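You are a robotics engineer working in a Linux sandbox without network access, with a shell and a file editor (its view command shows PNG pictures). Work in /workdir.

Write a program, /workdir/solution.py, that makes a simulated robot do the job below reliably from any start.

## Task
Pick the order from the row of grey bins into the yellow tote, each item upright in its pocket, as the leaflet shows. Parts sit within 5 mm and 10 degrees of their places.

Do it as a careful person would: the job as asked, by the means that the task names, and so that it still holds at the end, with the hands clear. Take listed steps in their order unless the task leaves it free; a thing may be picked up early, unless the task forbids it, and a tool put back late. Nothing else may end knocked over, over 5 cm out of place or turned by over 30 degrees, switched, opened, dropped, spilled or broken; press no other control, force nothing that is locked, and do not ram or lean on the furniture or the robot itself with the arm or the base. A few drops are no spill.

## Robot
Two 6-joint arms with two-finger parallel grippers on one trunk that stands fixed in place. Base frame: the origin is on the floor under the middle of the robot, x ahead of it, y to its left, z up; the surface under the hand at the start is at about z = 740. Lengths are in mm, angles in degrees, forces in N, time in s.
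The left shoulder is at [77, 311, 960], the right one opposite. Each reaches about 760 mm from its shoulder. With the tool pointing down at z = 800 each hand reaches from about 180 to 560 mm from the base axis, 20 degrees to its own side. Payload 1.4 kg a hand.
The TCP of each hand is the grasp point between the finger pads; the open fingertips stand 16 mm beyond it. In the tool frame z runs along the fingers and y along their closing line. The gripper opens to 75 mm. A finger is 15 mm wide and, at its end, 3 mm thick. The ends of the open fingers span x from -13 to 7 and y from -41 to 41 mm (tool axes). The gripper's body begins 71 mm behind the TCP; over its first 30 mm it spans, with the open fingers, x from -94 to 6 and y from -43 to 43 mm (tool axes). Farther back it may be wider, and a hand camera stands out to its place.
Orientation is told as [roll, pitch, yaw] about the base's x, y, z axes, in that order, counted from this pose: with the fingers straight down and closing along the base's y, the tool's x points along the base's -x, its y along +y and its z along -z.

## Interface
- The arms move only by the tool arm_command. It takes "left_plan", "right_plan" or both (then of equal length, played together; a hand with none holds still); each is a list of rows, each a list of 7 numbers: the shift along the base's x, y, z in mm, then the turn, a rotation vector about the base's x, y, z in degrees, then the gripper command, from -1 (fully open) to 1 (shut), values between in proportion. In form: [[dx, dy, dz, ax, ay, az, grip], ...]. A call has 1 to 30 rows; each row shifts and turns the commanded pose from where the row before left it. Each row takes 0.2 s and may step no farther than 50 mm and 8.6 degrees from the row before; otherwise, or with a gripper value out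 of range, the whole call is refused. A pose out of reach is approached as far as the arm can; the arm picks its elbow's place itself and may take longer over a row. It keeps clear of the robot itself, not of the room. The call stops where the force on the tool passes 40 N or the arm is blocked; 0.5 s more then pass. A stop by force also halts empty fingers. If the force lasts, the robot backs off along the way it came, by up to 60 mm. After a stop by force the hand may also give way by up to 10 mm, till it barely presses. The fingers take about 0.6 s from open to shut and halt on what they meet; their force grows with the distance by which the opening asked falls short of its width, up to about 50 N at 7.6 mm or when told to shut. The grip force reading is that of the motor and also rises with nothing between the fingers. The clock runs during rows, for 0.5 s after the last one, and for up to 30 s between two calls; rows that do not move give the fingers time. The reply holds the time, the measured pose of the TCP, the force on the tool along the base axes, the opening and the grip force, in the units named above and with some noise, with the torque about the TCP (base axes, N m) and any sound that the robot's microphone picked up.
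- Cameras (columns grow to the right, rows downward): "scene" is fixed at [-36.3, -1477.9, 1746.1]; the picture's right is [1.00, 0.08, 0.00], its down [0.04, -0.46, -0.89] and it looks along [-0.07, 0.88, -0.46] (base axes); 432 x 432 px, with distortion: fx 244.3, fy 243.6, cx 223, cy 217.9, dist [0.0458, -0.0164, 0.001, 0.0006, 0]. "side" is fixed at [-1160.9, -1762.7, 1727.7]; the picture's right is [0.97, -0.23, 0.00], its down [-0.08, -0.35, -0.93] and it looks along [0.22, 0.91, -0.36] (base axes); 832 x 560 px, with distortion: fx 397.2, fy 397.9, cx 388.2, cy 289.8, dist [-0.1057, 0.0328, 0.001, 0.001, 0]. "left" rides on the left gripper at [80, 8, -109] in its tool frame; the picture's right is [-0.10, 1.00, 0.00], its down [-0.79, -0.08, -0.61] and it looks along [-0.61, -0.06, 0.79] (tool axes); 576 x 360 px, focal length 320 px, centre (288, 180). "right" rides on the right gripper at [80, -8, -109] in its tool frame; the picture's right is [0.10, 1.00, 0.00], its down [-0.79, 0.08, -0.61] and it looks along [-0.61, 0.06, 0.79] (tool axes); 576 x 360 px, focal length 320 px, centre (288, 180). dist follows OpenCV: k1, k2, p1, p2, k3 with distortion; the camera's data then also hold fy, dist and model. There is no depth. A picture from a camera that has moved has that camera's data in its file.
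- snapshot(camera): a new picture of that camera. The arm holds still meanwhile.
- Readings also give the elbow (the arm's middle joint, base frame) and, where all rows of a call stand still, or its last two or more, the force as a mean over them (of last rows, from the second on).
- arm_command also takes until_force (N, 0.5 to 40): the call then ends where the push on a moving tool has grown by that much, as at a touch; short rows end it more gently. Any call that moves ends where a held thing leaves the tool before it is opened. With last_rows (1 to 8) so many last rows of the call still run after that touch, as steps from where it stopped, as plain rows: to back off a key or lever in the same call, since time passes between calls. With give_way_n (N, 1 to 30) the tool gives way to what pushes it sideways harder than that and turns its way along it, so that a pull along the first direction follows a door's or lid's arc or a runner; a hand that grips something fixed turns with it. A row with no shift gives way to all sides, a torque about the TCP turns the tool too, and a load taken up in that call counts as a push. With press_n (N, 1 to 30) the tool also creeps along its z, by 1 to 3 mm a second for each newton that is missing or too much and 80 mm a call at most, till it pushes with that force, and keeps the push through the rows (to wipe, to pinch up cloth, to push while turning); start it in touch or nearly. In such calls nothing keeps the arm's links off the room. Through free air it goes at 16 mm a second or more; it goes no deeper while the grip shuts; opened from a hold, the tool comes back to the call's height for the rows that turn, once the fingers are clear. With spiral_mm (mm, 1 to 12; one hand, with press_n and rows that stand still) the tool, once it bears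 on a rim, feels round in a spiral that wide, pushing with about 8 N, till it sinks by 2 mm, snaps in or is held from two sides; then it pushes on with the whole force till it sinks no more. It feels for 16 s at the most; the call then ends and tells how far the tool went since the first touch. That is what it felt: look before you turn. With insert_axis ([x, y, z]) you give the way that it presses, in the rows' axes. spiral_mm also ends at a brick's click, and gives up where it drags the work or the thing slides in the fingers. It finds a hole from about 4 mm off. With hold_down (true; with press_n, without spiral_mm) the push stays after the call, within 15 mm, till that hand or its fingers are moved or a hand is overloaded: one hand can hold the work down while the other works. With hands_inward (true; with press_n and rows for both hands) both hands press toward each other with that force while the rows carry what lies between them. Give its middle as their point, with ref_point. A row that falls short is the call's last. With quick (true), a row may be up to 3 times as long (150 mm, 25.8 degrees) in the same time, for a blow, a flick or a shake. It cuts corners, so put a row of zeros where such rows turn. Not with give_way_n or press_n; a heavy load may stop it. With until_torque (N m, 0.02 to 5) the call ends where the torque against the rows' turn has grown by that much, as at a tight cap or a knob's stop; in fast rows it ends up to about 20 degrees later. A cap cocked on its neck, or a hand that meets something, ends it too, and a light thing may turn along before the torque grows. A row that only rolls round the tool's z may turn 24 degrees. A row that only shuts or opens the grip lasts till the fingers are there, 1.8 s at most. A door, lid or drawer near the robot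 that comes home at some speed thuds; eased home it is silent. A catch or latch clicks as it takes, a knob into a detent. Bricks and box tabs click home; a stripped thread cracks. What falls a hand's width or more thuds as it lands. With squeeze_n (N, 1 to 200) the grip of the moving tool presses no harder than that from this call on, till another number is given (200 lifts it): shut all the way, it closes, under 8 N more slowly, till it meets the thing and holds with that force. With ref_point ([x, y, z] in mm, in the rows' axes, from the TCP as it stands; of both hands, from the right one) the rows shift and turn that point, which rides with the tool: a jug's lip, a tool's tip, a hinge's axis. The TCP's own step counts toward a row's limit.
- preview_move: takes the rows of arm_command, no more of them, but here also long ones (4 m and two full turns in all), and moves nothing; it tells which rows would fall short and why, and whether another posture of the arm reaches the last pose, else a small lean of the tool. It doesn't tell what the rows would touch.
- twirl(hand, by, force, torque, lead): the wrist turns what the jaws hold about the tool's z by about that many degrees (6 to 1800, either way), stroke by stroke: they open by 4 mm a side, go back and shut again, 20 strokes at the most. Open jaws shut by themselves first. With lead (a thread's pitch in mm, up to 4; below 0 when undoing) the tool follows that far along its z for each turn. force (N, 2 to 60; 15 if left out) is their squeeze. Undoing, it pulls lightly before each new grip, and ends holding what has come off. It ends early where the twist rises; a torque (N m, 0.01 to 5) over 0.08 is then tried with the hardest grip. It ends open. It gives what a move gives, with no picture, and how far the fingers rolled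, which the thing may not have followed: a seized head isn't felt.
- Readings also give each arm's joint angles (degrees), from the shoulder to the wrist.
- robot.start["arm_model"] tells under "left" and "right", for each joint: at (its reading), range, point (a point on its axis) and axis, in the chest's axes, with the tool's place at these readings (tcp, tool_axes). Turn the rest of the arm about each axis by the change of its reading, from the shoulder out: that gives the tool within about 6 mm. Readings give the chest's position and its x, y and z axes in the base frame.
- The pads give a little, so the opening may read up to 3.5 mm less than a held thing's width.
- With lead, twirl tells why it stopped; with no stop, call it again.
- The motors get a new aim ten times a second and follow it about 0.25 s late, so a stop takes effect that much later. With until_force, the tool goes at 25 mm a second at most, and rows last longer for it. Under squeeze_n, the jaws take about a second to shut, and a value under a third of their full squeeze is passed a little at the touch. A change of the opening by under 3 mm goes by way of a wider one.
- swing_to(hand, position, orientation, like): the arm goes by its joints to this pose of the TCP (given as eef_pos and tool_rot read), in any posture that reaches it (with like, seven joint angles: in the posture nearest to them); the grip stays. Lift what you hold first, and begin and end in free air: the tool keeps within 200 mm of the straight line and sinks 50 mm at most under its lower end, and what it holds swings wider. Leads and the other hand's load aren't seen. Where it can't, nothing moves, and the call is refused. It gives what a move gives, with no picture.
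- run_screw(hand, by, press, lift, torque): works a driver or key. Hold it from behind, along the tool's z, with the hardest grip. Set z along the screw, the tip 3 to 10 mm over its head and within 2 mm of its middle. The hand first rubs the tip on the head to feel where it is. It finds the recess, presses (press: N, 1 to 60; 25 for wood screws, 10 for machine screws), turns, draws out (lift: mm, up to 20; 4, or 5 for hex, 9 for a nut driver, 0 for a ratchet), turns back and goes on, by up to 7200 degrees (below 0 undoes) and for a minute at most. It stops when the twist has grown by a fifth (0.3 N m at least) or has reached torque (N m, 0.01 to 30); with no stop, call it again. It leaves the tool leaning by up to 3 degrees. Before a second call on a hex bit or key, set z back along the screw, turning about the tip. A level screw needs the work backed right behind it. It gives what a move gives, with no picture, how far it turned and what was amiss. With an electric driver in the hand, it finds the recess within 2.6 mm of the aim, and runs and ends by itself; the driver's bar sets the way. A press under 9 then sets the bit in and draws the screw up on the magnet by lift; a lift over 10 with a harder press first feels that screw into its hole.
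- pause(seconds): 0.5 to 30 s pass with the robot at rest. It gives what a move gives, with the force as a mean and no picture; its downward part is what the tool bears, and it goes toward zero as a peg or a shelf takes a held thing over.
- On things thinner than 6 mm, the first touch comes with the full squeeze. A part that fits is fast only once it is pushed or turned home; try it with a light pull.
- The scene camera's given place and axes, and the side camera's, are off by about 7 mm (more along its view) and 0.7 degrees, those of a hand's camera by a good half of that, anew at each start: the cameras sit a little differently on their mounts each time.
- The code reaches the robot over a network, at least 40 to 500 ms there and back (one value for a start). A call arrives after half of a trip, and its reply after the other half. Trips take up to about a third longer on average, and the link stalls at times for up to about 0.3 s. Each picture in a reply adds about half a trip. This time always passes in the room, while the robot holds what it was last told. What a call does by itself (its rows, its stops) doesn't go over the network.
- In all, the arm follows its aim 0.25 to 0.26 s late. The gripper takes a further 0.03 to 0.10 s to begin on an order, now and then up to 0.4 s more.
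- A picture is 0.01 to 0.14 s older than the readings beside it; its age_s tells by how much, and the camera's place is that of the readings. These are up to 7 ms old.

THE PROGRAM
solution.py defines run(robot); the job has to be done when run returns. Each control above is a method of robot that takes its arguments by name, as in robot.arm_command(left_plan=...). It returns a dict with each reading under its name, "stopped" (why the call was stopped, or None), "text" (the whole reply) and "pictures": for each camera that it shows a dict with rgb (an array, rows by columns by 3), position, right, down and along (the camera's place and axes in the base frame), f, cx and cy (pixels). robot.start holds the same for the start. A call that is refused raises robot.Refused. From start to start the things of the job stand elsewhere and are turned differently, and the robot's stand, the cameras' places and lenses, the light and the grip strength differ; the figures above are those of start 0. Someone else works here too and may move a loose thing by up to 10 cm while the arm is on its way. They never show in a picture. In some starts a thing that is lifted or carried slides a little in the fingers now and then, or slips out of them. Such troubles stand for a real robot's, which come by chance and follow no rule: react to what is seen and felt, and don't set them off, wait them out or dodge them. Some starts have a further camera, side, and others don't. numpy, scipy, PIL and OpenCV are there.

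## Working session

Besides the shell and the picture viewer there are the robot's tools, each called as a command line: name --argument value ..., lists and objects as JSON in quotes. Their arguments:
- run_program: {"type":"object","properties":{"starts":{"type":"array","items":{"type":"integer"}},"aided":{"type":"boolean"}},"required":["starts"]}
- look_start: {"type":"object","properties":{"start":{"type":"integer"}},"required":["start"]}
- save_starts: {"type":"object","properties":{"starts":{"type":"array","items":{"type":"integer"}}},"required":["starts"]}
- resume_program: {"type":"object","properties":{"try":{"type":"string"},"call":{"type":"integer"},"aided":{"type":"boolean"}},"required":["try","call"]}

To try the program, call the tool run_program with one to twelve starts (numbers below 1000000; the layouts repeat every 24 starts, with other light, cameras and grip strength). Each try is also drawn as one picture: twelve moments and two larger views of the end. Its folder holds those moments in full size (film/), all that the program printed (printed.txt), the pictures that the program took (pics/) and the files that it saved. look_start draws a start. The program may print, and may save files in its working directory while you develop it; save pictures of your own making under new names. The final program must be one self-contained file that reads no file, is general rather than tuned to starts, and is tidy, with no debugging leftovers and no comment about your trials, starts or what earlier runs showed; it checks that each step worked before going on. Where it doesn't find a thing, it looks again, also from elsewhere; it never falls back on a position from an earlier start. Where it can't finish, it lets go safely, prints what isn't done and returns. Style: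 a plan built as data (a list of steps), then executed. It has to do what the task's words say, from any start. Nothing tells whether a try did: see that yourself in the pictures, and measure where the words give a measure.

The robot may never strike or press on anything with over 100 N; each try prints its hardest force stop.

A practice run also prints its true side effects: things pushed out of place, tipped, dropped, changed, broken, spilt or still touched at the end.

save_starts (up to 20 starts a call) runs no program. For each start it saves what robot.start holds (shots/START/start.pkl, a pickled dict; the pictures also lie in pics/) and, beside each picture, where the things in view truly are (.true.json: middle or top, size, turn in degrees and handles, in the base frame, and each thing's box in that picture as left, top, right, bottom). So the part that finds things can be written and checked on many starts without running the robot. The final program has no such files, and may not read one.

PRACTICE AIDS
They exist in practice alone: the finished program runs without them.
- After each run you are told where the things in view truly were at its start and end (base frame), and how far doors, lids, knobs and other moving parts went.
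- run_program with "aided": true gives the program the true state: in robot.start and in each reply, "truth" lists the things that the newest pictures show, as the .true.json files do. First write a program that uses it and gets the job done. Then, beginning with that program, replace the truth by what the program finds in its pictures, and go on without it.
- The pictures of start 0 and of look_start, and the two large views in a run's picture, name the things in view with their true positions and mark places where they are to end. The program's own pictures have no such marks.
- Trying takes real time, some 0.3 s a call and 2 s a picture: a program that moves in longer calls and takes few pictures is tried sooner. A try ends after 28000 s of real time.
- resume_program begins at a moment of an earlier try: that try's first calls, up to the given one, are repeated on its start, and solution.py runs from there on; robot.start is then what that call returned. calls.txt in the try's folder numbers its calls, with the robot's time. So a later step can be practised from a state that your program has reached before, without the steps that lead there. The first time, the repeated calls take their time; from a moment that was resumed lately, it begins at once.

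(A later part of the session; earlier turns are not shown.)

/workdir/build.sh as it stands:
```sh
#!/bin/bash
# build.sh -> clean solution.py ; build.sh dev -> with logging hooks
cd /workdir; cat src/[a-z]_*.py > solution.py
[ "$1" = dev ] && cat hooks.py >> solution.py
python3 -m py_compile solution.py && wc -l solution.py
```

```bash
cd /workdir && cat src/d_plan.py && cat hooks.py
```

```text
# ---------------------------------------------------------------------------------------------
# Choosing grips
# ---------------------------------------------------------------------------------------------

HOVER = 40.0                    # how far above its goal the tool is aimed
PICK_PLAY = (22.0, 14.0)        # what the opening may exceed the width by, to take a thing
RELEASE_PLAY = 9.0
RELEASE_RISES = (0.0, 7.0, 14.0)    # how far above a pocket's floor a thing may be let go
REGRIP_COST = 10.0
ROBOT_FRONT = Thing(Kind("robot", (142, 410), 155, False, None), shift(z=TABLE))

Grip = namedtuple("Grip", "lean depth quarter")
# A way to stand at a thing: the tool's pose, the fingers' opening, and what speaks against it.
Stance = namedtuple("Stance", "cost tool opening rise")


@dataclass
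class Load:
    """What a hand holds; hold is the tool's pose in the thing's frame."""
    thing: Thing
    hold: np.ndarray
    width: float


def hand_spheres(opening, side):
    """Centres and radii, in the tool frame, of spheres that cover the hand's lower parts."""
    camera = shift(88.5, 9 * side, -120) @ turn(1, -37.5)
    corners = np.array([(x, y, z) for x in (-9, 9) for y in (-9, 9) for z in (-9, 9)], float)
    spheres = [(*corner, 7) for corner in carry(camera, corners)]
    spheres += [(65, 9 * side, -124, 12), (40, 9 * side, -125, 12), (-20, 0, -150, 48)]
    spheres += [(x, y, z, 4) for x, z in ((8, -64), (-25, -64), (8, -100)) for y in range(-60, 61, 20)]
    for z, back, thickness in zip(FINGER_Z, FINGER_BACK, FINGER_THICKNESS):
        for x in np.linspace(FINGER_FRONT, max(back, -30), 4):
            spheres += [(x, sign * (opening / 2 + thickness), z, 0) for sign in (-1, 1)]
    spheres = np.array(spheres, float)
    return spheres[:, :3], spheres[:, 3]


def clearance(arm, tools, opening, obstacles):
    """The hand's distance from the nearest obstacle, at each of these poses."""
    centres, radii = hand_spheres(opening, arm.side)
    points = carry(tools, centres)
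    middles = carry(tools, np.array([[30.0, 0.0, -55.0]]))[:, 0, :2]
    nearest = (points[..., 2] - radii - TABLE).min(-1)
    for thing in [*obstacles, ROBOT_FRONT]:
        near = np.linalg.norm(middles - thing.xy, axis=1) < 125 + np.hypot(*thing.kind.half)
        if near.any():
            distance = (solid_distance(thing, points[near]) - radii).min(-1)
            nearest[near] = np.minimum(nearest[near], distance)
    return nearest


def pose_costs(arm, tools, opening, obstacles):
    """How bad each tool pose is, for its joints and its clearance; infinite if it won't do."""
    costs = np.full(len(tools), np.inf)
    room = np.where(tools[:, 1, 3] * arm.side > -260, arm.joint_room(tools), 0.0)
    able = np.flatnonzero(room > 1.5)
    room[able] = np.minimum(room[able], arm.joint_room(shift(z=HOVER) @ tools[able]) + 1.0)
    able = np.flatnonzero(room > 1.5)
    if len(able):
        free = clearance(arm, tools[able], opening, obstacles)
        wrist_side = arm.joints_for(tools[able])[:, 4]
        costs[able] = np.where(free > 1.0, 12 * np.exp(-free / 3) + 4 * np.exp(-room[able] / 6)
                               + (wrist_side / 45) ** 2, np.inf)
    return costs


def period_of(kind):
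    """The least turn about its own axis that leaves a thing's shape as it is; fine steps if round."""
    return 10.0 if kind.round else 90.0 if kind.half[0] == kind.half[1] else 180.0


def stances(arm, kind, poses, holds, width, obstacles, purpose):
    """The best stance for each pose of a thing and each hold, to "take", "insert" or "stand" it."""
    if purpose == "take":
        options = [(0.0, min(width + play, FULL_OPENING), 1.5 * rank) for rank, play in enumerate(PICK_PLAY)]
    else:
        options = [(rise, width + RELEASE_PLAY, rise / 3) for rise in RELEASE_RISES if purpose == "insert" or not rise]
    spins = turn(2, np.arange(0.0, 360.0, period_of(kind)))
    tools = poses[:, None, None] @ spins @ holds[:, None]
    costs = np.concatenate([pose_costs(arm, (shift(z=rise) @ tools).reshape(-1, 4, 4), opening, obstacles)
                            .reshape(tools.shape[:3]) + extra for rise, opening, extra in options], -1)
    option, spin = np.divmod(costs.argmin(-1), len(spins))
    rises, openings, _ = np.array(options).T[:, option]
    tools = np.take_along_axis(tools, spin[..., None, None, None], 2)[:, :, 0]
    return Stance(costs.min(-1), shift(z=rises) @ tools, openings, rises)


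def stance(arm, kind, pose, hold, width, obstacles, purpose):
    return Stance(*(part[0, 0] for part in stances(arm, kind, pose[None], hold[None], width, obstacles, purpose)))


def grips_for(kind):
    quarters = (0, 90) if period_of(kind) == 180 else (0,)
    return [Grip(lean, depth, quarter) for quarter in quarters for lean in range(0, 71, 5) for depth in (12, 18, 25)]


def width_in(kind, grip):
    return 2.0 * kind.half[1 if grip.quarter == 0 else 0]


def hold_of(kind, grip):
    return tool_pose(0.0, 0.0, kind.height - grip.depth, grip.quarter, grip.lean)


def grip_costs(arms, kind, poses, obstacles, purpose, wanted=True):
    """The cost of each wanted grip of each arm at each of these poses of a thing."""
    grips = grips_for(kind)
    costs = np.full((len(poses), len(arms), len(grips)), np.inf)
    own = np.array([(grip.lean / 85) ** 2 + 0.6 * np.exp((12 - grip.depth) / 4) for grip in grips])
    for arm, its_costs, its_wanted in zip(arms, costs.swapaxes(0, 1), np.broadcast_to(wanted, costs.shape[1:])):
        for quarter in (0, 90):
            chosen = [index for index, grip in enumerate(grips) if grip.quarter == quarter and its_wanted[index]]
            if chosen:
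                holds = np.array([hold_of(kind, grips[index]) for index in chosen])
                width = width_in(kind, grips[chosen[0]])
                its_costs[:, chosen] = stances(arm, kind, poses, holds, width, obstacles, purpose).cost
    return costs + own


def free_spots(kind, surface, obstacles):
    """Poses where a thing can stand for a while, within the known part of the table."""
    places = table_grid(25.0).reshape(-1, 2)
    places = places[[cv2.pointPolygonTest(surface, tuple(place), True) > 25 for place in places]]
    points = np.c_[places, np.full(len(places), TABLE + 25)]
    gap = np.min([solid_distance(thing, points) if thing.kind is not BIN else
                  abs(outline_distance(BIN, carry(inverse(thing.pose), points)) + BIN_WALL / 2) - BIN_WALL / 2
                  for thing in obstacles], 0)
    yaws = (0.0,) if kind.round else np.arange(0.0, period_of(kind), 15.0)
    return np.array([grounded(Thing(kind, standing(*place, TABLE, yaw)), obstacles)
                     for place in places[gap > np.hypot(*kind.half) + 12] for yaw in yaws])


# ===== development hooks (not part of the final program) =====
import pickle as _pk, time as _time, traceback as _tb, sys as _sys
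np.set_printoptions(precision=1, suppress=True, linewidth=200)
_LOG = []; _REC = []; _ST = {'truth': {}, 'n': 0, 'pic': 0, 'clock': 0}
def _log(*a): _LOG.append(f"[{_ST['n']:3d} {_ST['clock']:5.0f}] " + ' '.join(str(x) for x in a))
class _Robot:
    def __init__(s, r): s.r = r; s.start = r.start; s.Refused = r.Refused
    def arm_command(s, **k):
        _ST['n'] += 1
        o = s.r.arm_command(**k); _ST['clock'] = o.get('clock', 0)
        extra = [l for l in o['text'].split('\n') if not l.startswith(('left_', 'right_', 'clock', 'chest')) and 'allow a turn' not in l]
        if extra or o['stopped']: _log('   reply', o['stopped'], extra)
        return o
    def snapshot(s, **k):
        _ST['n'] += 1; o = s.r.snapshot(**k); _ST['last_truth'] = o.get('truth'); return o
_look = Arm.look
def _look2(s):
    p = _look(s); _ST['pic'] += 1; p.number = _ST['pic']; p.truth = _ST['last_truth']
    _REC.append(dict(n=p.number, call=_ST['n'], arm=s.name, joints=p.joints, flaws=s.flaws.copy(), opening=p.opening, truth=p.truth, fits=[],
                     hold=s.load and (s.load.thing.kind.name, s.load.hold.copy()), world=[(t.kind.name, t.pose.copy(), t.pocket) for t in _ST['job'].world]))
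    return p
Arm.look = _look2
_trace = trace
def trace(picture, thing, others, spread, reach, pivot=None):
    f = _trace(picture, thing, others, spread, reach, pivot); who = _sys._getframe(1).f_code.co_name
    if not who.startswith(('<list', 'confirm')):
        pv = thing.pose if pivot is None else pivot
        ch = six_of(inverse(pv) @ f.pose @ inverse(thing.pose) @ pv)
        _log('  trace', who, 'pic', picture.number, thing.kind.name[:7], f'match {f.match:.2f}', 'n', len(f.sighting.points) if f.sighting else 0, 'change', ch, 'at', f.pose[:3, 3])
        _REC[picture.number - 1]['fits'].append((who, thing.kind.name, thing.pose.copy(), f.pose.copy(), f.match, pivot is not None, thing.pocket))
    return f
def _wrap(cls, name, before=None, after=None):
    if not hasattr(cls, name): return
    fn = getattr(cls, name)
    def w(s, *a, **k):
        if before: _log(name, *before(s, *a, **k))
        t = _time.process_time(); r = fn(s, *a, **k)
        if after: _log(name, *after(s, r, *a, **k), f'cpu {_time.process_time()-t:.1f}')
        return r
    setattr(cls, name, w)
def _things(w): return ' '.join(f"{t.kind.name[:3]}({t.xy[0]:.0f},{t.xy[1]:.0f},{t.yaw:.0f}|{getattr(t,'score',0):.2f})" for t in w)
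_err = lambda arm, g: (arm.name[0], 'miss', (arm.pose - g)[:3, 3], six_of(inverse(g) @ arm.pose)[3:], 'F', arm.reading('wrist_force'), 'q', arm.read_joints(arm.read_pose()).round(0))
_wrap(Job, 'take_stock', after=lambda s, r, *a: (_things(s.world),))
_wrap(Job, 'get_bearings', after=lambda s, r: ('\n', *(str(a.flaws.round(2).tolist()) + '\n' for a in s.arms)))
_wrap(Job, 'fill', before=lambda s, k, *a: ('=========', k.name, *a))
_wrap(Job, 'find_again', after=lambda s, r, arm, t: (arm.name, _things([t])))
_wrap(Job, 'choose_grip', after=lambda s, r, t, p: (p, r[0].name, *r[1:]))
_wrap(Job, 'stand_aside', after=lambda s, r, *a: (_things(s.world[-1:]),))
_wrap(Job, 'insert', after=lambda s, r, *a: (r,))
_wrap(Arm, 'settle', after=lambda s, r, g, *a: _err(s, g))
_wrap(Arm, 'feel_to', after=lambda s, r, g, *a, **k: (r, *_err(s, g)))
_wrap(Arm, 'set_fingers', after=lambda s, r, o: (s.name[0], o, s.reading('width'), s.reading('finger_force')))
_stance = stance
def stance(*a):
    r = _stance(*a); _log('  stance', a[-1], f'cost {r.cost:.1f} open {r.opening} rise {r.rise}', r.tool[:3, 3], f'hd {yaw_of(r.tool @ turn(1, 180)):.0f} lean {180 - tilt_of(r.tool):.0f}',
                          'clear', clearance(a[0], r.tool[None], r.opening, a[5]), 'room', a[0].joint_room(r.tool).round(1)); return r
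_init = Job.__init__
def _init2(s, robot): _init(s, robot); _ST['job'] = s
Job.__init__ = _init2
_print = print
def print(*a): _log('PRINT', *a); _print(*a)
_run = run
def run(robot):
    try: _run(_Robot(robot))
    except Exception: _log(_tb.format_exc()); _print(_tb.format_exc()[-600:])
    finally:
        _log('end cpu', _time.process_time())
        open('log.txt', 'w').write('\n'.join(_LOG) + '\n')
        _pk.dump(dict(rec=_REC, mounts={a.name: a.mount for a in _ST['job'].arms}, flaws={a.name: a.flaws for a in _ST['job'].arms}), open('rec.pkl', 'wb'))
```

```bash
cd /workdir && cat src/e_job.py
```

```text
# ---------------------------------------------------------------------------------------------
# The steps
# ---------------------------------------------------------------------------------------------

# Views of the whole table: inward heading, distance from the first joint's axis, height, lean.
SURVEY_VIEWS = ((-35, 280, 1020, 6), (-15, 380, 1020, 14), (-8, 240, 1000, 0),
                (10, 380, 1020, 14), (18, 260, 1000, 0), (42, 300, 1010, 5))
# Views of the tote, to calibrate on: distance short of its middle, height, lean, inward twist.
TOTE_VIEWS = ((130, 935, 12, -20), (90, 905, 30, 10), (130, 895, 45, -20), (200, 910, 58, 0))

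ANYWHERE_NEAR = np.array([30, 30, 20, 5, 5, 5.0])
TOTE_SPREAD = np.array([15, 15, 1.5, 0.3, 0.3, 4])
AIM_SPREAD = np.array([5, 5, 1.5, 0.3, 0.3, 3])
SLIDE_SPREAD = np.array([5, 1, 5, 0.3, 4, 0.5])
MOST_PULL = 44.0
TRIES = 6


class Job:
    """What is known of the table, and the steps that change it."""

    def __init__(self, robot):
        self.arms = [Arm(robot, "left"), Arm(robot, "right")]
        self.tote = None
        self.tote_home = None
        self.surface = None
        self.world = []

    def without(self, thing):
        return [other for other in self.world if other is not thing]

    def loose(self, kind):
        return [thing for thing in self.world if thing.kind is kind and not thing.pocket]

    def empty_pockets(self, kind):
        """The farthest comes first, as the hand has to reach over the nearer ones."""
        filled = {thing.pocket for thing in self.world}
        pockets = [pocket for pocket, its_kind in POCKETS.items() if its_kind is kind and pocket not in filled]
        return sorted(pockets, key=lambda pocket: -pocket_pose(self.tote.pose, pocket)[0, 3])

    def place_tote(self, pose):
        self.tote.pose = pose
        for thing in self.world:
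            if thing.pocket:
                thing.pose = pocket_pose(pose, thing.pocket)

    def park(self, arms):
        for arm in arms:
            inward, *rest = SURVEY_VIEWS[0]
            goal = arm.polar_pose(-arm.side * inward, *rest)
            if np.linalg.norm(arm.pose[:3, 3] - goal[:3, 3]) > 30:
                arm.travel(goal)

    def make_way_for(self, arm):
        self.park([other for other in self.arms if other is not arm])

    # ----- Looking -----

    def sweep(self, aside=0.0):
        """Pictures of the whole table from both hands."""
        pictures = []
        for arm in self.arms:
            self.make_way_for(arm)
            arm.rise()
            arm.opening = 0.0
            for inward, *rest in SURVEY_VIEWS:
                arm.travel(arm.polar_pose(-arm.side * (inward + aside), *rest))
                pictures.append(arm.look())
        return pictures

    def tote_view(self, arm, back, z, lean, twist):
        heading, distance = arm.bearing(self.tote.xy)
        poses = np.array([arm.polar_pose(heading, distance - back - more, z, lean, -arm.side * twist)
                          for more in range(0, 250, 5)])
        return poses[np.minimum(arm.joint_room(poses), 6.0).argmax()]

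    def calibrate_arm(self, arm, sightings):
        """Add this arm's views of the tote to the sightings, and calibrate on them."""
        self.make_way_for(arm)
        for view in TOTE_VIEWS:
            arm.travel(self.tote_view(arm, *view))
            picture = arm.look()
            if any(sighting.picture.arm is arm for sighting in sightings):
                fit = trace(picture, self.tote, [], ANYWHERE_NEAR, 25)
            else:
                tilts = [(roll, pitch) for roll in range(-6, 7, 3) for pitch in range(-6, 10, 3)]
                _, pose = spot_tote(picture, tilts, self.tote.xy)
                fit = max((trace(picture, Thing(TOTE, pose @ turn(2, flip)), [], ANYWHERE_NEAR, 10)
                           for flip in (0, 180)), key=lambda fit: fit.match)
                if fit.match < 0.8 or sightings and abs(wrap(yaw_of(fit.pose) - self.tote.yaw)) > 20:
                    raise Failure(f"the {arm.name} camera does not make out the tote")
                if not sightings:
                    self.tote.pose = standing(*fit.pose[:2, 3], TABLE, yaw_of(fit.pose))
            if fit.match > 0.7 and len(fit.sighting.points) > 100:
                sightings.append(fit.sighting)
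                calibrate(self.arms, self.tote, sightings)

    def get_bearings(self):
        """Find the tote, calibrate both arms on it, and find what else stands on the table."""
        pictures = self.sweep(self.aside())
        score, pose = max(map(spot_tote, pictures), key=lambda spotted: spotted[0])
        if score < 0.15:
            raise Failure("the tote is not to be seen")
        self.tote, sightings = Thing(TOTE, pose), []
        for arm in reversed(self.arms):
            self.calibrate_arm(arm, sightings)
        for picture in pictures:
            fit = trace(picture, self.tote, [], ANYWHERE_NEAR, 15)
            if fit.match > 0.8 and len(fit.sighting.points) > 120:
                sightings.append(fit.sighting)
        calibrate(self.arms, self.tote, sightings)
        errors = [np.median(abs(misses(sighting, inverse(sighting.picture.camera) @ self.tote.pose)))
                  for sighting in sightings]
        if max(errors) > 1.5:
            raise Failure("the views of the tote do not agree")
        self.tote_home = self.tote.xy.copy()
        self.take_stock(pictures)
        corners = [carry(thing.pose, outline(thing.kind, 20.0)[0])[:, :2] for thing in self.world]
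        self.surface = cv2.convexHull(np.concatenate(corners).astype(np.float32))

    def aside(self):
        """Each sweep is made from other headings than the one before."""
        self.sweeps = getattr(self, "sweeps", -1) + 1
        return (0.0, 9.0, -8.0)[self.sweeps % 3]

    def take_stock(self, pictures):
        """Find the bins, and all goods that are not in their pockets yet."""
        self.world = [self.tote] + [thing for thing in self.world if thing.pocket]
        self.world += find_bins(pictures, self.tote)
        wanted = {**{kind: len(self.empty_pockets(kind)) for kind in ORDERED_GOODS}, **dict.fromkeys(OTHER_GOODS, 1)}
        self.world += find_goods(wanted, pictures, self.world)

    def look_again(self):
        pictures = self.sweep(self.aside())
        arm = self.arms[1]
        arm.travel(arm.view_of(self.tote.pose[:3, 3]))
        self.find_tote(arm.look())
        self.take_stock(pictures)

    def count_goods(self):
        """Everything that the order needs has to be found before the hands go among the goods."""
        for looks_left in (2, 1, 0):
            missing = [kind.name for kind in ORDERED_GOODS if len(self.loose(kind)) < len(self.empty_pockets(kind))]
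            if not missing:
                return
            if looks_left:
                self.look_again()
        raise Failure("not found: " + ", ".join(missing))

    def find_tote(self, picture):
        """Bring the tote's place up to date; it may have been moved."""
        load = picture.arm.load
        others = self.world + ([Thing(load.thing.kind, picture.tool @ inverse(load.hold))] if load else [])
        fit = trace(picture, Thing(TOTE, standing(*self.tote.xy, TABLE, self.tote.yaw)), self.without_tote(others), TOTE_SPREAD, 10)
        if fit.match < 0.7:
            _, pose = spot_tote(picture, around=self.tote.xy)
            if pose is not None:
                self.place_tote(pose @ turn(2, 180.0 * (abs(wrap(yaw_of(pose) - self.tote.yaw)) > 90)))
                fit = trace(picture, self.tote, others, TOTE_SPREAD, 15)
        if fit.match < 0.6:
            raise Failure("the tote does not show well enough")
        self.place_tote(fit.pose)

    def without_tote(self, things):
        return [thing for thing in things if thing is not self.tote]

    def find_again(self, arm, thing):
        """Bring a thing's place up to date; if it has been moved, search around."""
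        arm.travel(arm.view_of(thing.pose[:3, 3] + 70 * UP))
        pictures = [arm.look()]
        known, others = thing.xy.copy(), self.without(thing)
        for twist in (25.0, -25.0, None):
            found = find_goods({thing.kind: 1}, pictures, others, known, 160.0)
            if found:
                thing.pose = min(found, key=lambda other: np.linalg.norm(other.xy - known)).pose
                return
            if twist:
                arm.travel(shift(z=40.0) @ arm.view_of(thing.pose[:3, 3] + 70 * UP, twist, 10.0))
                pictures.append(arm.look())
        self.world.remove(thing)
        raise Failure(f"the {thing.kind.name} is no longer where it was")

    def check_load(self, arm, picture):
        """Measure how the load sits in the fingers; it may have slid."""
        load, tool = arm.load, picture.tool
        fit = trace(picture, Thing(load.thing.kind, tool @ inverse(load.hold)), [], SLIDE_SPREAD, 12, tool)
        if fit.match > 0.4:
            load.hold = inverse(fit.pose) @ tool

    # ----- Deciding -----

    def onward_costs(self, kind, pocket, obstacles):
        """Free spots to change the grip at, and the cost of going on from each to the pocket."""
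        insert = grip_costs(self.arms, kind, pocket_pose(self.tote.pose, pocket)[None], obstacles, "insert")[0]
        spots = free_spots(kind, self.surface, obstacles)
        easiest = insert <= np.sort(insert, axis=None)[7]
        onward = grip_costs(self.arms, kind, spots, obstacles, "take", easiest & np.isfinite(insert)) + insert
        onward = onward.min((1, 2))
        best = np.argsort(onward)[:np.clip(np.isfinite(onward).sum(), 1, 200)]
        return spots[best], onward[best]

    def choose_thing(self, kind):
        """The thing for the next pocket, such that the rest of its kind have good ways too."""
        things, pockets = self.loose(kind), self.empty_pockets(kind)
        inserts = grip_costs(self.arms, kind, np.array([pocket_pose(self.tote.pose, pocket) for pocket in pockets]),
                             self.world, "insert")
        takes = [grip_costs(self.arms, kind, thing.pose[None], self.without(thing), "take")[0] for thing in things]
        costs = np.array([[min((take + insert).min(), take.min() + insert.min() + REGRIP_COST, 1e3)
                           for take in takes] for insert in inserts])
        costs[0] *= 1.5
        rows, columns = linear_sum_assignment(costs)
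        return things[columns[0]], pockets[rows[0]]

    def choose_grip(self, thing, pocket):
        """The arm and the grip that bring the thing into the pocket, or else to a spot on the way."""
        kind, others = thing.kind, self.without(thing)
        take = grip_costs(self.arms, kind, thing.pose[None], others, "take")[0]
        insert = grip_costs(self.arms, kind, pocket_pose(self.tote.pose, pocket)[None], others, "insert")[0]
        costs = take + insert
        if costs.min() > take.min() + insert.min() + REGRIP_COST:
            spots, onward = self.onward_costs(kind, pocket, others)
            wanted = np.isfinite(take) & [grip.depth == 18 and grip.lean % 10 == 0 for grip in grips_for(kind)]
            stand = grip_costs(self.arms, kind, spots, others, "stand", wanted | (take == take.min()))
            costs = np.minimum(costs, take + (stand + onward[:, None, None]).min(0) + REGRIP_COST / 2)
        if not np.isfinite(costs.min()):
            raise Failure(f"there is no way to bring the {kind.name} into its pocket")
        arm, grip = np.unravel_index(costs.argmin(), costs.shape)
        return self.arms[arm], grips_for(kind)[grip], (take + insert)[arm, grip] == costs.min()

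    # ----- Handling -----

    def take(self, arm, thing, grip):
        kind, others = thing.kind, self.without(thing)
        hold, width = hold_of(kind, grip), width_in(kind, grip)
        plan = stance(arm, kind, thing.pose, hold, width, others, "take")
        hover = at_height(plan.tool, max(plan.tool[2, 3] + HOVER, thing.pose[2, 3] + kind.height + 24))
        arm.opening = plan.opening
        arm.travel(hover)
        fit = trace(arm.look(), thing, others, AIM_SPREAD, 15)
        if fit.match < 0.35 or np.linalg.norm(fit.pose[:2, 3] - thing.xy) > 10:
            raise Failure(f"the {kind.name} is not where it was seen")
        seen = standing(*fit.pose[:3, 3], yaw_of(fit.pose))
        goal = seen @ inverse(thing.pose) @ plan.tool
        arm.settle(at_height(goal, hover[2, 3]), 1.5)
        if arm.feel_to(goal):
            raise Failure(f"the hand met something on its way to the {kind.name}")
        arm.settle(goal, 1.2)
        arm.set_fingers(0.0)
        if not -5.0 < arm.reading("width") - width < 3.0:
            arm.set_fingers(plan.opening)
            raise Failure(f"the fingers did not close on the {kind.name}")
        spun = seen @ turn(2, yaw_of(inverse(seen) @ goal @ inverse(hold)))
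        offset = six_of(inverse(arm.pose) @ spun @ hold) * (1, 0, 1, 0, 1, 0)
        arm.load = Load(thing, hold @ inverse(nudge(offset)), width)
        self.world.remove(thing)
        arm.rise()

    def let_go(self, arm, opening):
        """Open the fingers and draw back a little; gives the thing, where it was left."""
        load, arm.load = arm.load, None
        load.thing.pose = arm.pose @ inverse(load.hold)
        self.world.append(load.thing)
        arm.set_fingers(opening)
        arm.go(arm.line(shift(z=HOVER + 5) @ arm.pose))
        return load.thing

    def stand_aside(self, arm, pocket):
        """Stand the load on a free spot, if possible one from which the pocket can be reached."""
        load, kind = arm.load, arm.load.thing.kind
        for spots, onward in (self.onward_costs(kind, pocket, self.world), (free_spots(kind, self.surface, self.world), 0)):
            plans = stances(arm, kind, spots, load.hold[None], load.width, self.world, "stand")
            costs = plans.cost[:, 0] + onward
            if np.isfinite(costs.min()):
                break
        else:
            raise Failure(f"there is no free spot for the {kind.name}")
        best = costs.argmin()
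        foot = plans.tool[best, 0] @ inverse(load.hold)
        arm.travel(shift(z=HOVER) @ foot @ load.hold)
        self.check_load(arm, arm.look())
        arm.settle(shift(z=12.0) @ foot @ load.hold, 1.5)
        arm.feel_to(shift(z=-5.0) @ foot @ load.hold, 5.0)
        thing = self.let_go(arm, plans.opening[best, 0])
        thing.pose = grounded(thing, self.world)
        arm.rise()

    def insert(self, arm, pocket):
        """Put the load into the pocket; tells whether that could be done with this grip."""
        load, kind = arm.load, arm.load.thing.kind
        aim = (pocket_pose(self.tote.pose, pocket)[:3, 3] + self.tote.pose[:3, 3]) / 2 + 30 * UP
        arm.travel(arm.view_of(aim, least_lean=10.0))
        picture = arm.look()
        self.check_load(arm, picture)
        self.find_tote(picture)
        plan = stance(arm, kind, pocket_pose(self.tote.pose, pocket), load.hold, load.width, self.world, "insert")
        if not np.isfinite(plan.cost):
            return False
        foot = shift(z=-plan.rise) @ plan.tool @ inverse(load.hold)
        arm.travel(shift(z=HOVER + 4) @ foot @ load.hold)
        self.check_load(arm, arm.look())
        goal = foot @ load.hold
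        arm.settle(shift(z=HOVER) @ goal)
        for height in (32.0, 20.0):
            if arm.feel_to(shift(z=height) @ goal):
                break
        else:
            arm.feel_to(at_height(arm.pose, goal[2, 3] + plan.rise - 1.0))
        if arm.pose[2, 3] - goal[2, 3] > plan.rise + 5:
            arm.rise()
            return False
        thing = self.let_go(arm, plan.opening)
        thing.pose, thing.pocket = pocket_pose(self.tote.pose, pocket), pocket
        return True

    def sits_right(self, thing, picture):
        fit = trace(picture, thing, self.world, AIM_SPREAD * (1, 1, 3, 6, 6, 1), 10)
        middle = shift(z=thing.kind.height / 2)
        return fit.match > 0.35 and np.linalg.norm((fit.pose @ middle - thing.pose @ middle)[:3, 3]) < 6

    def fill(self, kind):
        """Bring one thing of this kind into its pocket."""
        for _ in range(3):
            if not self.loose(kind):
                self.look_again()
            if not self.loose(kind):
                raise Failure(f"no {kind.name} is to be seen")
            thing, pocket = self.choose_thing(kind)
            looker = min(self.arms, key=lambda arm: arm.bearing(thing.xy)[1])
            self.make_way_for(looker)
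            looker.rise()
            looker.opening = FULL_OPENING
            self.find_again(looker, thing)
            arm, grip, direct = self.choose_grip(thing, pocket)
            self.make_way_for(arm)
            self.take(arm, thing, grip)
            if direct and (self.insert(arm, pocket) or self.insert(arm, pocket)):
                if not self.sits_right(thing, arm.look()):
                    print("doubt about", kind.name)
                arm.rise()
                return
            self.stand_aside(arm, pocket)
        raise Failure(f"the {kind.name} does not get into its pocket")

    def recover(self):
        """Put down whatever is held, and lift the hands."""
        for arm in self.arms:
            if arm.load:
                arm.rise()
                self.stand_aside(arm, self.empty_pockets(arm.load.thing.kind)[0])
            arm.rise()

    def clear_hands(self):
        self.park(self.arms)


Step = namedtuple("Step", "text action arguments")


def build_plan():
    plan = [Step("find the tote and the goods", Job.get_bearings, ()),
            Step("count the goods", Job.count_goods, ())]
    for kind, pockets in LEAFLET:
        plan += [Step(f"put {kind.name} {number + 1} into its pocket", Job.fill, (kind,))
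                 for number in range(len(pockets))]
    return plan + [Step("take the hands clear", Job.clear_hands, ())]


def run(robot):
    job = Job(robot)
    for step in build_plan():
        for _ in range(3):
            try:
                step.action(job, *step.arguments)
                break
            except (Failure, robot.Refused) as trouble:
                print(f"{step.text}: {trouble}")
                job.recover()
        else:
            print(f"NOT DONE: {step.text}")
```

```bash
cd /workdir && cat dev.py; ls runs; ls shots | head -30
```

```text
import pickle,sys,time,itertools,glob
_src=''.join(open(f).read() for f in sorted(glob.glob('/workdir/src/[a-z]_*.py')))
open('/workdir/tmp/all.py','w').write(_src)
exec(compile(_src,'/workdir/tmp/all.py','exec'))
np.set_printoptions(linewidth=220,suppress=True,precision=1)
cv2.setNumThreads(1)
T=pickle.load(open('/workdir/tmp/truth.pkl','rb'))
KN={k.name:k for k in(VITAMIN,LIGHTS,MINT,CRAYON,*OTHER_GOODS)}; KN['order tote']=TOTE
def things_of(tr):
    o=[]
    for t in tr:
        k=BIN if 'pick bin' in t['name'] else KN.get(t['name'])
        if k: o.append(Thing(k,standing(*t['centre'][:2],t['foot_top_z'][0],t['yaw'])))
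    return o
class R: pass
def load(run):
    s=int(run.split('start')[1]); r=R(); r.start=pickle.load(open(f'shots/{s}/start.pkl','rb')); arms=[Arm(r,'left'),Arm(r,'right')]
    L=pickle.load(open(f'runs/{run}/log.pkl','rb')); P=[]
    for i,l in enumerate(L):
        if l['kind']=='snap':
            arm=arms[l['hand']=='right']; arm.reply=L[i-1]; P.append(Picture(arm,l['pictures'][l['hand']]))
    return arms,P,things_of(T[s])
def show(p,thing,world,fit,held=False,size=300):
    t=Thing(thing.kind,fit.pose,thing.pocket); pts,px,n=visible_edges(p,t,[w for w in world if w is not thing],held)
    if not len(px): px=p.project(np.array([[0,0,0.],[0,0,86]]),inverse(p.camera)@t.pose)
    c=(px.min(0)+px.max(0))/2; k=size/(np.ptp(px,axis=0).max()+30); M=np.array([[-k,0,size/2+k*c[0]],[0,-k,size/2+k*c[1]]])
    im=cv2.warpAffine(np.clip(p.rgb*1.3,0,255).astype('u1'),M,(size,size),flags=cv2.INTER_CUBIC)
    for q in px: cv2.circle(im,tuple((M@[*q,1]).round().astype(int).tolist()),1,(255,0,255),-1)
    if fit.sighting:
        for q in fit.sighting.found: cv2.circle(im,tuple((M@[*q,1]).round().astype(int).tolist()),1,(0,255,255),-1)
    cv2.putText(im,f'{fit.match:.2f}',(3,15),0,.5,(255,255,255)); return im
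def sheet(ims,cols,path='/workdir/tmp/m.png'):
    ims=list(ims)+[0*ims[0]]*(-len(ims)%cols)
    cv2.imwrite(path,np.vstack([np.hstack(ims[i:i+cols]) for i in range(0,len(ims),cols)])[...,::-1])
002_start1
003_start0
005_start0
005_start18
005_start4
006_start0
007_start0
008_start1
008_start10
008_start13
008_start17
008_start2
008_start3
008_start6
008_start8
009_start18
0
1
10
11
12
13
14
15
16
17
18
19
2
20
21
22
23
3
4
5
6
7
8
9
```

```bash
cd /workdir && ./build.sh dev
```

```text
1451 solution.py
```

run_program --starts '[0]' --aided true

```text
start 0: the program ran to its end; ended at 118 s after 84 calls; force stops 2, the hardest at 40 N; side effects: none; picture: runs/010_start0/film.png
truly, at the start (base frame, mm): order tote middle [610.0, 66.0, 762.0], turned -83.0 degrees; mint tin middle [326.0, -31.0, 787.0], turned -96.0 degrees; mint tin middle [565.0, -242.0, 783.0], turned -82.0 degrees; vitamin jar middle [564.0, 345.0, 783.0], turned -173.0 degrees; crayon box middle [316.0, -231.0, 790.0], turned 10.0 degrees; crayon box middle [391.0, -429.0, 786.0], turned -121.0 degrees; vitamin jar middle [347.0, 346.0, 787.0], turned 60.0 degrees; vitamin jar middle [546.0, 427.0, 783.0], turned -144.0 degrees; mint tin middle [401.0, -114.0, 787.0], turned -22.0 degrees; fairy light box middle [413.0, 207.0, 789.0], turned 111.0 degrees; fairy light box middle [334.0, 103.0, 789.0], turned -95.0 degrees; liquorice tin middle [327.0, -117.0, 787.0], turned -135.0 degrees; zinc jar middle [329.0, 448.0, 787.0], turned -73.0 degrees; third pick bin middle [361.0, -71.0, 772.0], turned -88.0 degrees; first pick bin middle [361.0, 405.0, 772.0], turned -94.0 degrees; fourth pick bin middle [365.0, -304.0, 772.0], turned -83.0 degrees
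truly, at the end (base frame, mm): order tote middle [610.0, 66.0, 762.0], turned -83.0 degrees; mint tin middle [326.0, -31.0, 787.0], turned -96.0 degrees; mint tin middle [565.0, -242.0, 783.0], turned -82.0 degrees; vitamin jar middle [644.0, 140.0, 789.0], turned 154.0 degrees; crayon box middle [316.0, -231.0, 790.0], turned 10.0 degrees; crayon box middle [391.0, -429.0, 786.0], turned -121.0 degrees; vitamin jar middle [347.0, 346.0, 787.0], turned 60.0 degrees; vitamin jar middle [546.0, 427.0, 783.0], turned -144.0 degrees; mint tin middle [401.0, -114.0, 787.0], turned -22.0 degrees; fairy light box middle [413.0, 207.0, 789.0], turned 111.0 degrees; fairy light box middle [334.0, 103.0, 789.0], turned -95.0 degrees; bulb box middle [401.0, 101.0, 783.0], turned -93.0 degrees; chalk box middle [404.0, -344.0, 786.0], turned -79.0 degrees; order leaflet middle [847.0, 43.0, 873.0], turned -88.0 degrees; second pick bin middle [372.0, 146.0, 772.0], turned -94.0 degrees; fourth pick bin middle [365.0, -304.0, 772.0], turned -83.0 degrees
put vitamin jar 2 into its pocket: the left arm was stopped: stopped in row 2 (left hand): the force on the tool passed its limit at 40 N (the readings are from after the stop); the commanded pose is now the measured one
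py", line 1378, in run
    job.recover()
    ~~~~~~~~~~~^^
  File "solution.py", line 1351, in recover
    arm.rise()
    ~~~~~~~~^^
  File "solution.py", line 396, in rise
    self.go(self.line(at_height(self.pose, CARRY_HEIGHT)))
    ~~~~~~~^^^^^^^^^^^^^^^^^^^^^^^^^^^^^^^^^^^^^^^^^^^^^^^
  File "solution.py", line 380, in go
    raise Failure(f"the {self.name} arm was stopped: {stopped}")
<run_path>.Failure: the left arm was stopped: stopped in row 3 (left hand): the force on the tool passed its limit at 40 N (the readings are from after the stop); the commanded pose is now the measured one
```

```bash
cd /workdir && cut -c1-260 runs/010_start0/log.txt | head -120
```

```text
[ 28    33]   trace <genexpr> pic 13 tote match 0.79 n 296 change [ 1.9 -3.6  4.5 -2.1  0.8  0.8] at [618.4  76.8 752.9]
[ 28    33]   trace <genexpr> pic 13 tote match 0.98 n 377 change [-1.9  3.6  4.5  2.1 -0.8  0.8] at [618.4  76.8 753. ]
[ 31    37]   trace calibrate_arm pic 14 tote match 1.00 n 283 change [ 1.2 -4.4 -4.2 -0.4 -0.1  0.3] at [596.6  59.6 735.8]
[ 35    42]   trace calibrate_arm pic 15 tote match 0.96 n 236 change [ 2.4 -0.7 -3.3 -0.3 -0.7 -0.2] at [600.6  58.5 736.7]
[ 39    46]   trace calibrate_arm pic 16 tote match 0.95 n 198 change [ 3.   2.7  2.   0.  -0.1 -0.5] at [607.3  57.  742. ]
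[ 43    55]   trace <genexpr> pic 17 tote match 0.71 n 303 change [-1.5 -6.2 -1.8 -1.1 -0.2 -1. ] at [616.7  43.5 754.3]
[ 43    55]   trace <genexpr> pic 17 tote match 0.97 n 405 change [ 1.5  6.2 -1.8  1.1  0.2 -1. ] at [616.7  43.5 754.3]
[ 46    59]   trace calibrate_arm pic 18 tote match 1.00 n 273 change [-3.5 -5.3 -1.1 -0.2 -0.  -0.2] at [587.8  67.2 738.9]
[ 50    64]   trace calibrate_arm pic 19 tote match 0.94 n 227 change [ 1.6 -1.1 -1.2 -0.1 -0.  -0. ] at [592.6  65.  738.8]
[ 54    68]   trace calibrate_arm pic 20 tote match 0.92 n 186 change [1.6 2.  1.4 0.  0.1 0.2] at [596.6  65.3 741.4]
[ 54    68]   trace get_bearings pic 1 tote match 0.97 n 58 change [ 2.6 -9.9 -1.2 -0.6 -0.1 -0.1] at [583.8  63.7 738.8]
[ 54    68]   trace get_bearings pic 2 tote match 0.99 n 185 change [ 0.7 -6.  -3.8 -0.3  0.  -0. ] at [587.4  66.  736.2]
[ 54    68]   trace get_bearings pic 3 tote match 0.98 n 283 change [  3.6 -10.9  -1.9  -0.5  -0.1  -0.3] at [582.9  62.6 738.1]
[ 54    68]   trace get_bearings pic 4 tote match 0.99 n 396 change [-0.9 -3.1 -2.5 -0.1 -0.  -0.2] at [590.2  67.9 737.5]
[ 54    68]   trace get_bearings pic 5 tote match 0.88 n 108 change [-0.2 -6.1 -2.3 -0.1 -0.  -0.3] at [587.2  66.9 737.7]
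[ 54    68]   trace get_bearings pic 6 tote match 0.99 n 358 change [-0.7 -1.5  0.  -0.  -0.1 -0.2] at [591.8  68.  740. ]
[ 54    68]   trace get_bearings pic 7 tote match 0.00 n 0 change [-0. -0.  0.  0.  0.  0.] at [593.3  67.5 740. ]
[ 54    68]   trace get_bearings pic 8 tote match 0.94 n 51 change [ 0.3 -3.   0.5 -0.1  0.1 -0.7] at [590.4  66.8 740.5]
[ 54    68]   trace get_bearings pic 9 tote match 0.96 n 197 change [-4.8 -4.  -3.9 -0.2  0.2  0.1] at [588.8  71.7 736.1]
[ 54    68]   trace get_bearings pic 10 tote match 0.98 n 369 change [ 1.4 -3.  -1.9 -0.3  0.2 -0.1] at [590.5  65.7 738.1]
[ 54    68]   trace get_bearings pic 11 tote match 0.94 n 130 change [ 4.1 -8.4 -0.5 -0.2 -0.1 -0.2] at [585.5  62.4 739.5]
[ 54    68]   trace get_bearings pic 12 tote match 0.99 n 217 change [ 4.  -2.1 -3.3 -0.1 -0.1 -0.1] at [591.8  63.2 736.7]
[ 54    68] take_stock tot(596,66,-83|0.00) bin(342,405,87|0.00) bin(345,-70,93|0.00) bin(350,-305,99|0.00) bin(355,148,87|0.00) vit(546,346,-2|1.07) vit(330,346,0|1.06) cha(390,-346,102|1.04) vit(529,429,7|1.02) cra(376,-431,59|0.90) zin(313,454,-1|0.90) min(
[ 54    68] get_bearings 
 [0.08, 1.08, 0.99, 4.4, 1.17, -1.85, 0.05, -0.23, 0.53, 3.87, 5.04, -3.97, -1.34, 0.15, -1.01, 0.0, 3.61, -3.02, 1.53, 0.37, -0.1, -0.29]
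 [0.44, 0.58, 4.29, 2.18, -1.26, -0.27, 0.1, -0.87, 0.33, 2.35, -5.04, 3.97, -2.92, -0.03, -0.84, 0.0, -2.81, -0.77, -3.0, 0.49, 0.05, 0.18]
 cpu 13.1
[ 54    68] fill ========= vitamin jar
[ 57    82] find_again left vit(547,346,9|1.07) cpu 0.1
[ 57    82] choose_grip (-1, 1) left Grip(lean=30, depth=25, quarter=0) True cpu 0.0
[ 57    82]   stance take cost 0.0 open 66.0 rise 0.0 [546.7 345.9 801. ] hd 19 lean 30 clear [19.] room 73.3
[ 60    86]   trace take pic 22 vitamin match 1.00 n 69 change [ 0.6 -0.9 -3.8  0.  -0.   0.7] at [547.4 345.1 736.2]
[ 61    87] settle l miss [-1.   0.4 -1. ] [ 0.3 -0.2  0. ] F [-0.7, 0.7, 1.3] q [  4.  34.  92.  19.   6. -11.] cpu 0.0
[ 62    90] feel_to False l miss [1.7 0.4 1.2] [ 0.1  0.1 -0. ] F [-0.1, 0.0, 1.9] q [  4.  40.  95.  11.   6. -11.] cpu 0.0
[ 63    91] settle l miss [0.9 0.1 0.5] [ 0.1  0.1 -0. ] F [-0.4, 0.3, 0.7] q [  4.  40.  95.  11.   6. -11.] cpu 0.0
[ 64    93] set_fingers l 0.0 42.9 27.5 cpu 0.0
[ 67    97]   trace check_load pic 23 vitamin match 0.55 n 56 change [-4.   0.5  2.9  0.1  1.5 -0.1] at [507.  139.1 885.5]
[ 67    97]   trace find_tote pic 23 tote match 0.94 n 268 change [ 0.5  1.7 -0.1 -0.2 -0.1 -0. ] at [597.8  66.1 739.9]
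[ 67    97]   stance insert cost 0.1 open 53.0 rise 0.0 [628.1 140.4 805.7] hd -13 lean 31 clear [16.6] room 33.7
[ 70   100]   trace check_load pic 24 vitamin match 0.58 n 59 change [ 0.1  0.1 -0.2  0.  -0.1 -0. ] at [632.7 142.7 786. ]
[ 75   106] settle l miss [-0.7 -0.2 -0.3] [-0.1  0.2 -0.1] F [0.2, 0.4, 0.5] q [-16.  58.  50.  35.  -0.  -1.] cpu 0.0
[ 76   108] feel_to False l miss [-2.1  1.4 -2.7] [-0.2  0.6 -0.2] F [5.7, -1.3, -0.6] q [-16.  58.  52.  34.   0.  -1.] cpu 0.0
[ 77   109] feel_to False l miss [ 1.8 -0.9  2. ] [ 0.2 -0.5 -0.1] F [5.3, -1.4, 0.5] q [-16.  59.  53.  31.  -0.  -1.] cpu 0.0
[ 78   111] feel_to False l miss [0.3 1.  2.1] [ 0.  -0.1 -0. ] F [1.3, -1.5, 0.5] q [-16.  60.  56.  27.  -0.  -1.] cpu 0.0
[ 79   112] set_fingers l 53.0 52.8 0.0 cpu 0.0
[ 80   113] insert True cpu 0.2
[ 81   113]   trace sits_right pic 25 vitamin match 0.95 n 57 change [ 0.6 -0.4 -1.5  0.6 -0.  -0.7] at [631.5 139.3 742.4]
[ 82   115] fill ========= vitamin jar
[ 83   117]    reply stopped in row 2 (left hand): the force on the tool passed its limit at 40 N (the readings are from after the stop); the commanded pose is now the measured one ['stops so far: 1, the hardest at 40 N', 'stopped in row 2 (left hand): the for
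[ 83   117] PRINT put vitamin jar 2 into its pocket: the left arm was stopped: stopped in row 2 (left hand): the force on the tool passed its limit at 40 N (the readings are from after the stop); the commanded pose is now the measured one
[ 84   118]    reply stopped in row 3 (left hand): the force on the tool passed its limit at 40 N (the readings are from after the stop); the commanded pose is now the measured one ['stops so far: 2, the hardest at 40 N', 'stopped in row 3 (left hand): the for
[ 84   118] Traceback (most recent call last):
  File "solution.py", line 1374, in run
    step.action(job, *step.arguments)
    ~~~~~~~~~~~^^^^^^^^^^^^^^^^^^^^^^
  File "solution.py", line 1419, in w
    t = _time.process_time(); r = fn(s, *a, **k)
                                  ~~^^^^^^^^^^^^
  File "solution.py", line 1333, in fill
    self.find_again(looker, thing)
    ~~~~~~~~~~~~~~~^^^^^^^^^^^^^^^
  File "solution.py", line 1419, in w
    t = _time.process_time(); r = fn(s, *a, **k)
                                  ~~^^^^^^^^^^^^
  File "solution.py", line 1170, in find_again
    arm.travel(arm.view_of(thing.pose[:3, 3] + 70 * UP))
    ~~~~~~~~~~^^^^^^^^^^^^^^^^^^^^^^^^^^^^^^^^^^^^^^^^^^
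  File "solution.py", line 401, in travel
    self.go(self.arc(at_height(goal, max(goal[2, 3], CARRY_HEIGHT))))
    ~~~~~~~^^^^^^^^^^^^^^^^^^^^^^^^^^^^^^^^^^^^^^^^^^^^^^^^^^^^^^^^^^
  File "solution.py", line 380, in go
    raise Failure(f"the {self.name} arm was stopped: {stopped}")
<run_path>.Failure: the left arm was stopped: stopped in row 2 (left hand): the force on the tool passed its limit at 40 N (the readings are from after the stop); the commanded pose is now the measured one

During handling of the above exception, another exception occurred:

Traceback (most recent call last):
  File "solution.py", line 1446, in run
    try: _run(_Robot(robot))
         ~~~~^^^^^^^^^^^^^^^
  File "solution.py", line 1378, in run
    job.recover()
    ~~~~~~~~~~~^^
  File "solution.py", line 1351, in recover
    arm.rise()
    ~~~~~~~~^^
  File "solution.py", line 396, in rise
    self.go(self.line(at_height(self.pose, CARRY_HEIGHT)))
    ~~~~~~~^^^^^^^^^^^^^^^^^^^^^^^^^^^^^^^^^^^^^^^^^^^^^^^
  File "solution.py", line 380, in go
    raise Failure(f"the {self.name} arm was stopped: {stopped}")
<run_path>.Failure: the left arm was stopped: stopped in row 3 (left hand): the force on the tool passed its limit at 40 N (the readings are from after the stop); the commanded pose is now the measured one

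[ 84   118] end cpu 14.230654913
```

View /workdir/runs/010_start0/film.png

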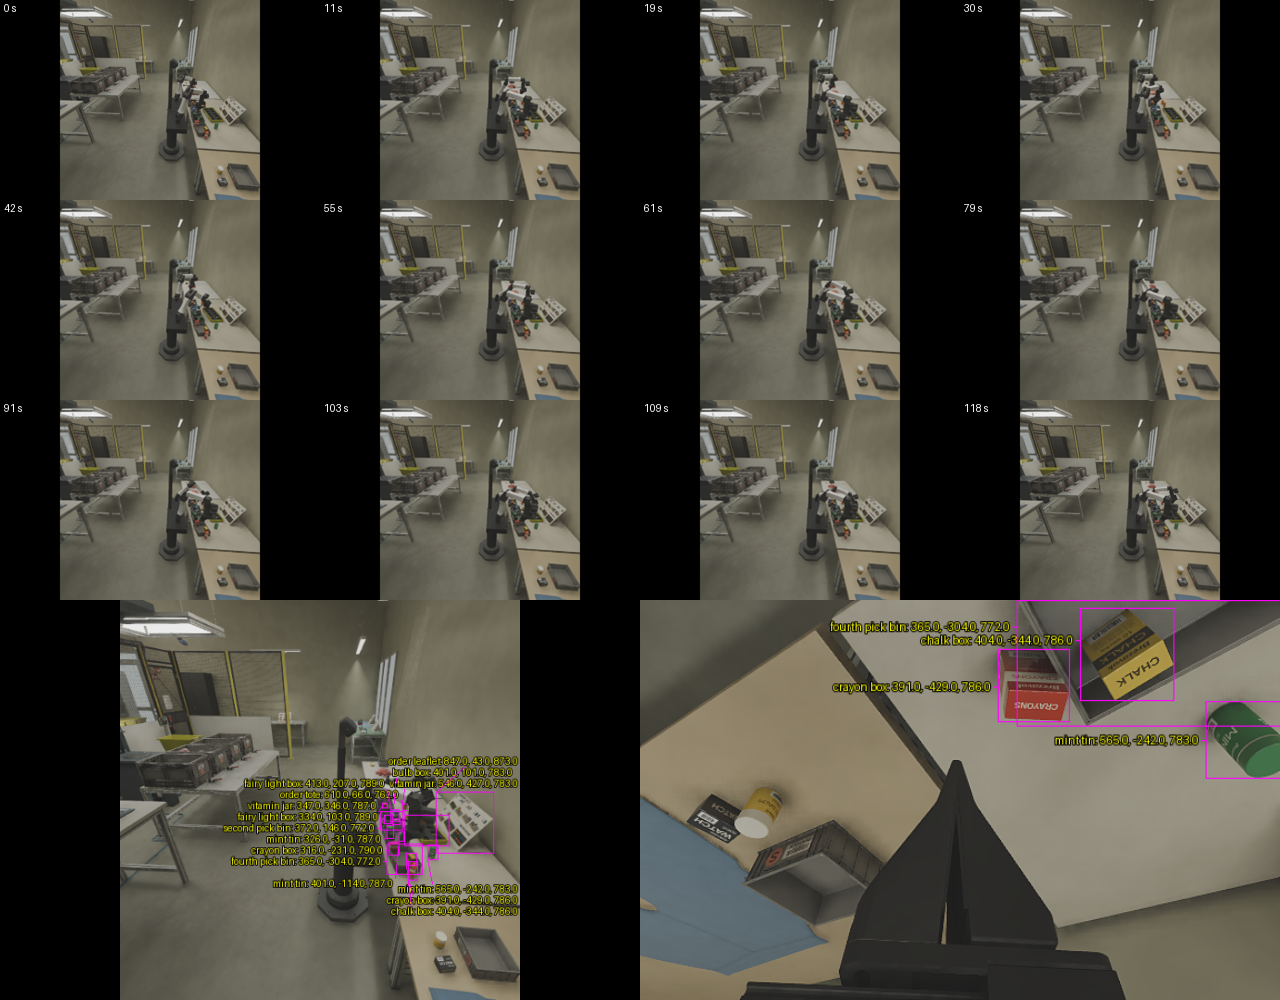

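```bash
cd /workdir && ls runs/010_start0 runs/010_start0/film | head -40; tail -8 runs/010_start0/calls.txt | cut -c1-700; grep -n "reply" runs/010_start0/log.txt | cut -c1-900 | head -3
```

```text
runs/010_start0:
calls.txt
film
film.png
log.txt
pics
printed.txt
rec.pkl
solution.py

runs/010_start0/film:
00_0s.png
01_11s.png
02_19s.png
03_30s.png
04_42s.png
05_55s.png
06_61s.png
07_79s.png
08_91s.png
09_103s.png
10_109s.png
11_118s.png
77 108.7 s arm_command
78 110.6 s arm_command
79 112.1 s arm_command
80 113.3 s arm_command
81 113.5 s snapshot
82 115.2 s arm_command
83 117.0 s arm_command
84 118.3 s arm_command
49:[ 83   117]    reply stopped in row 2 (left hand): the force on the tool passed its limit at 40 N (the readings are from after the stop); the commanded pose is now the measured one ['stops so far: 1, the hardest at 40 N', 'stopped in row 2 (left hand): the force on the tool passed its limit at 40 N (the readings are from after the stop); the commanded pose is now the measured one']
51:[ 84   118]    reply stopped in row 3 (left hand): the force on the tool passed its limit at 40 N (the readings are from after the stop); the commanded pose is now the measured one ['stops so far: 2, the hardest at 40 N', 'stopped in row 3 (left hand): the force on the tool passed its limit at 40 N (the readings are from after the stop); the commanded pose is now the measured one']
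```

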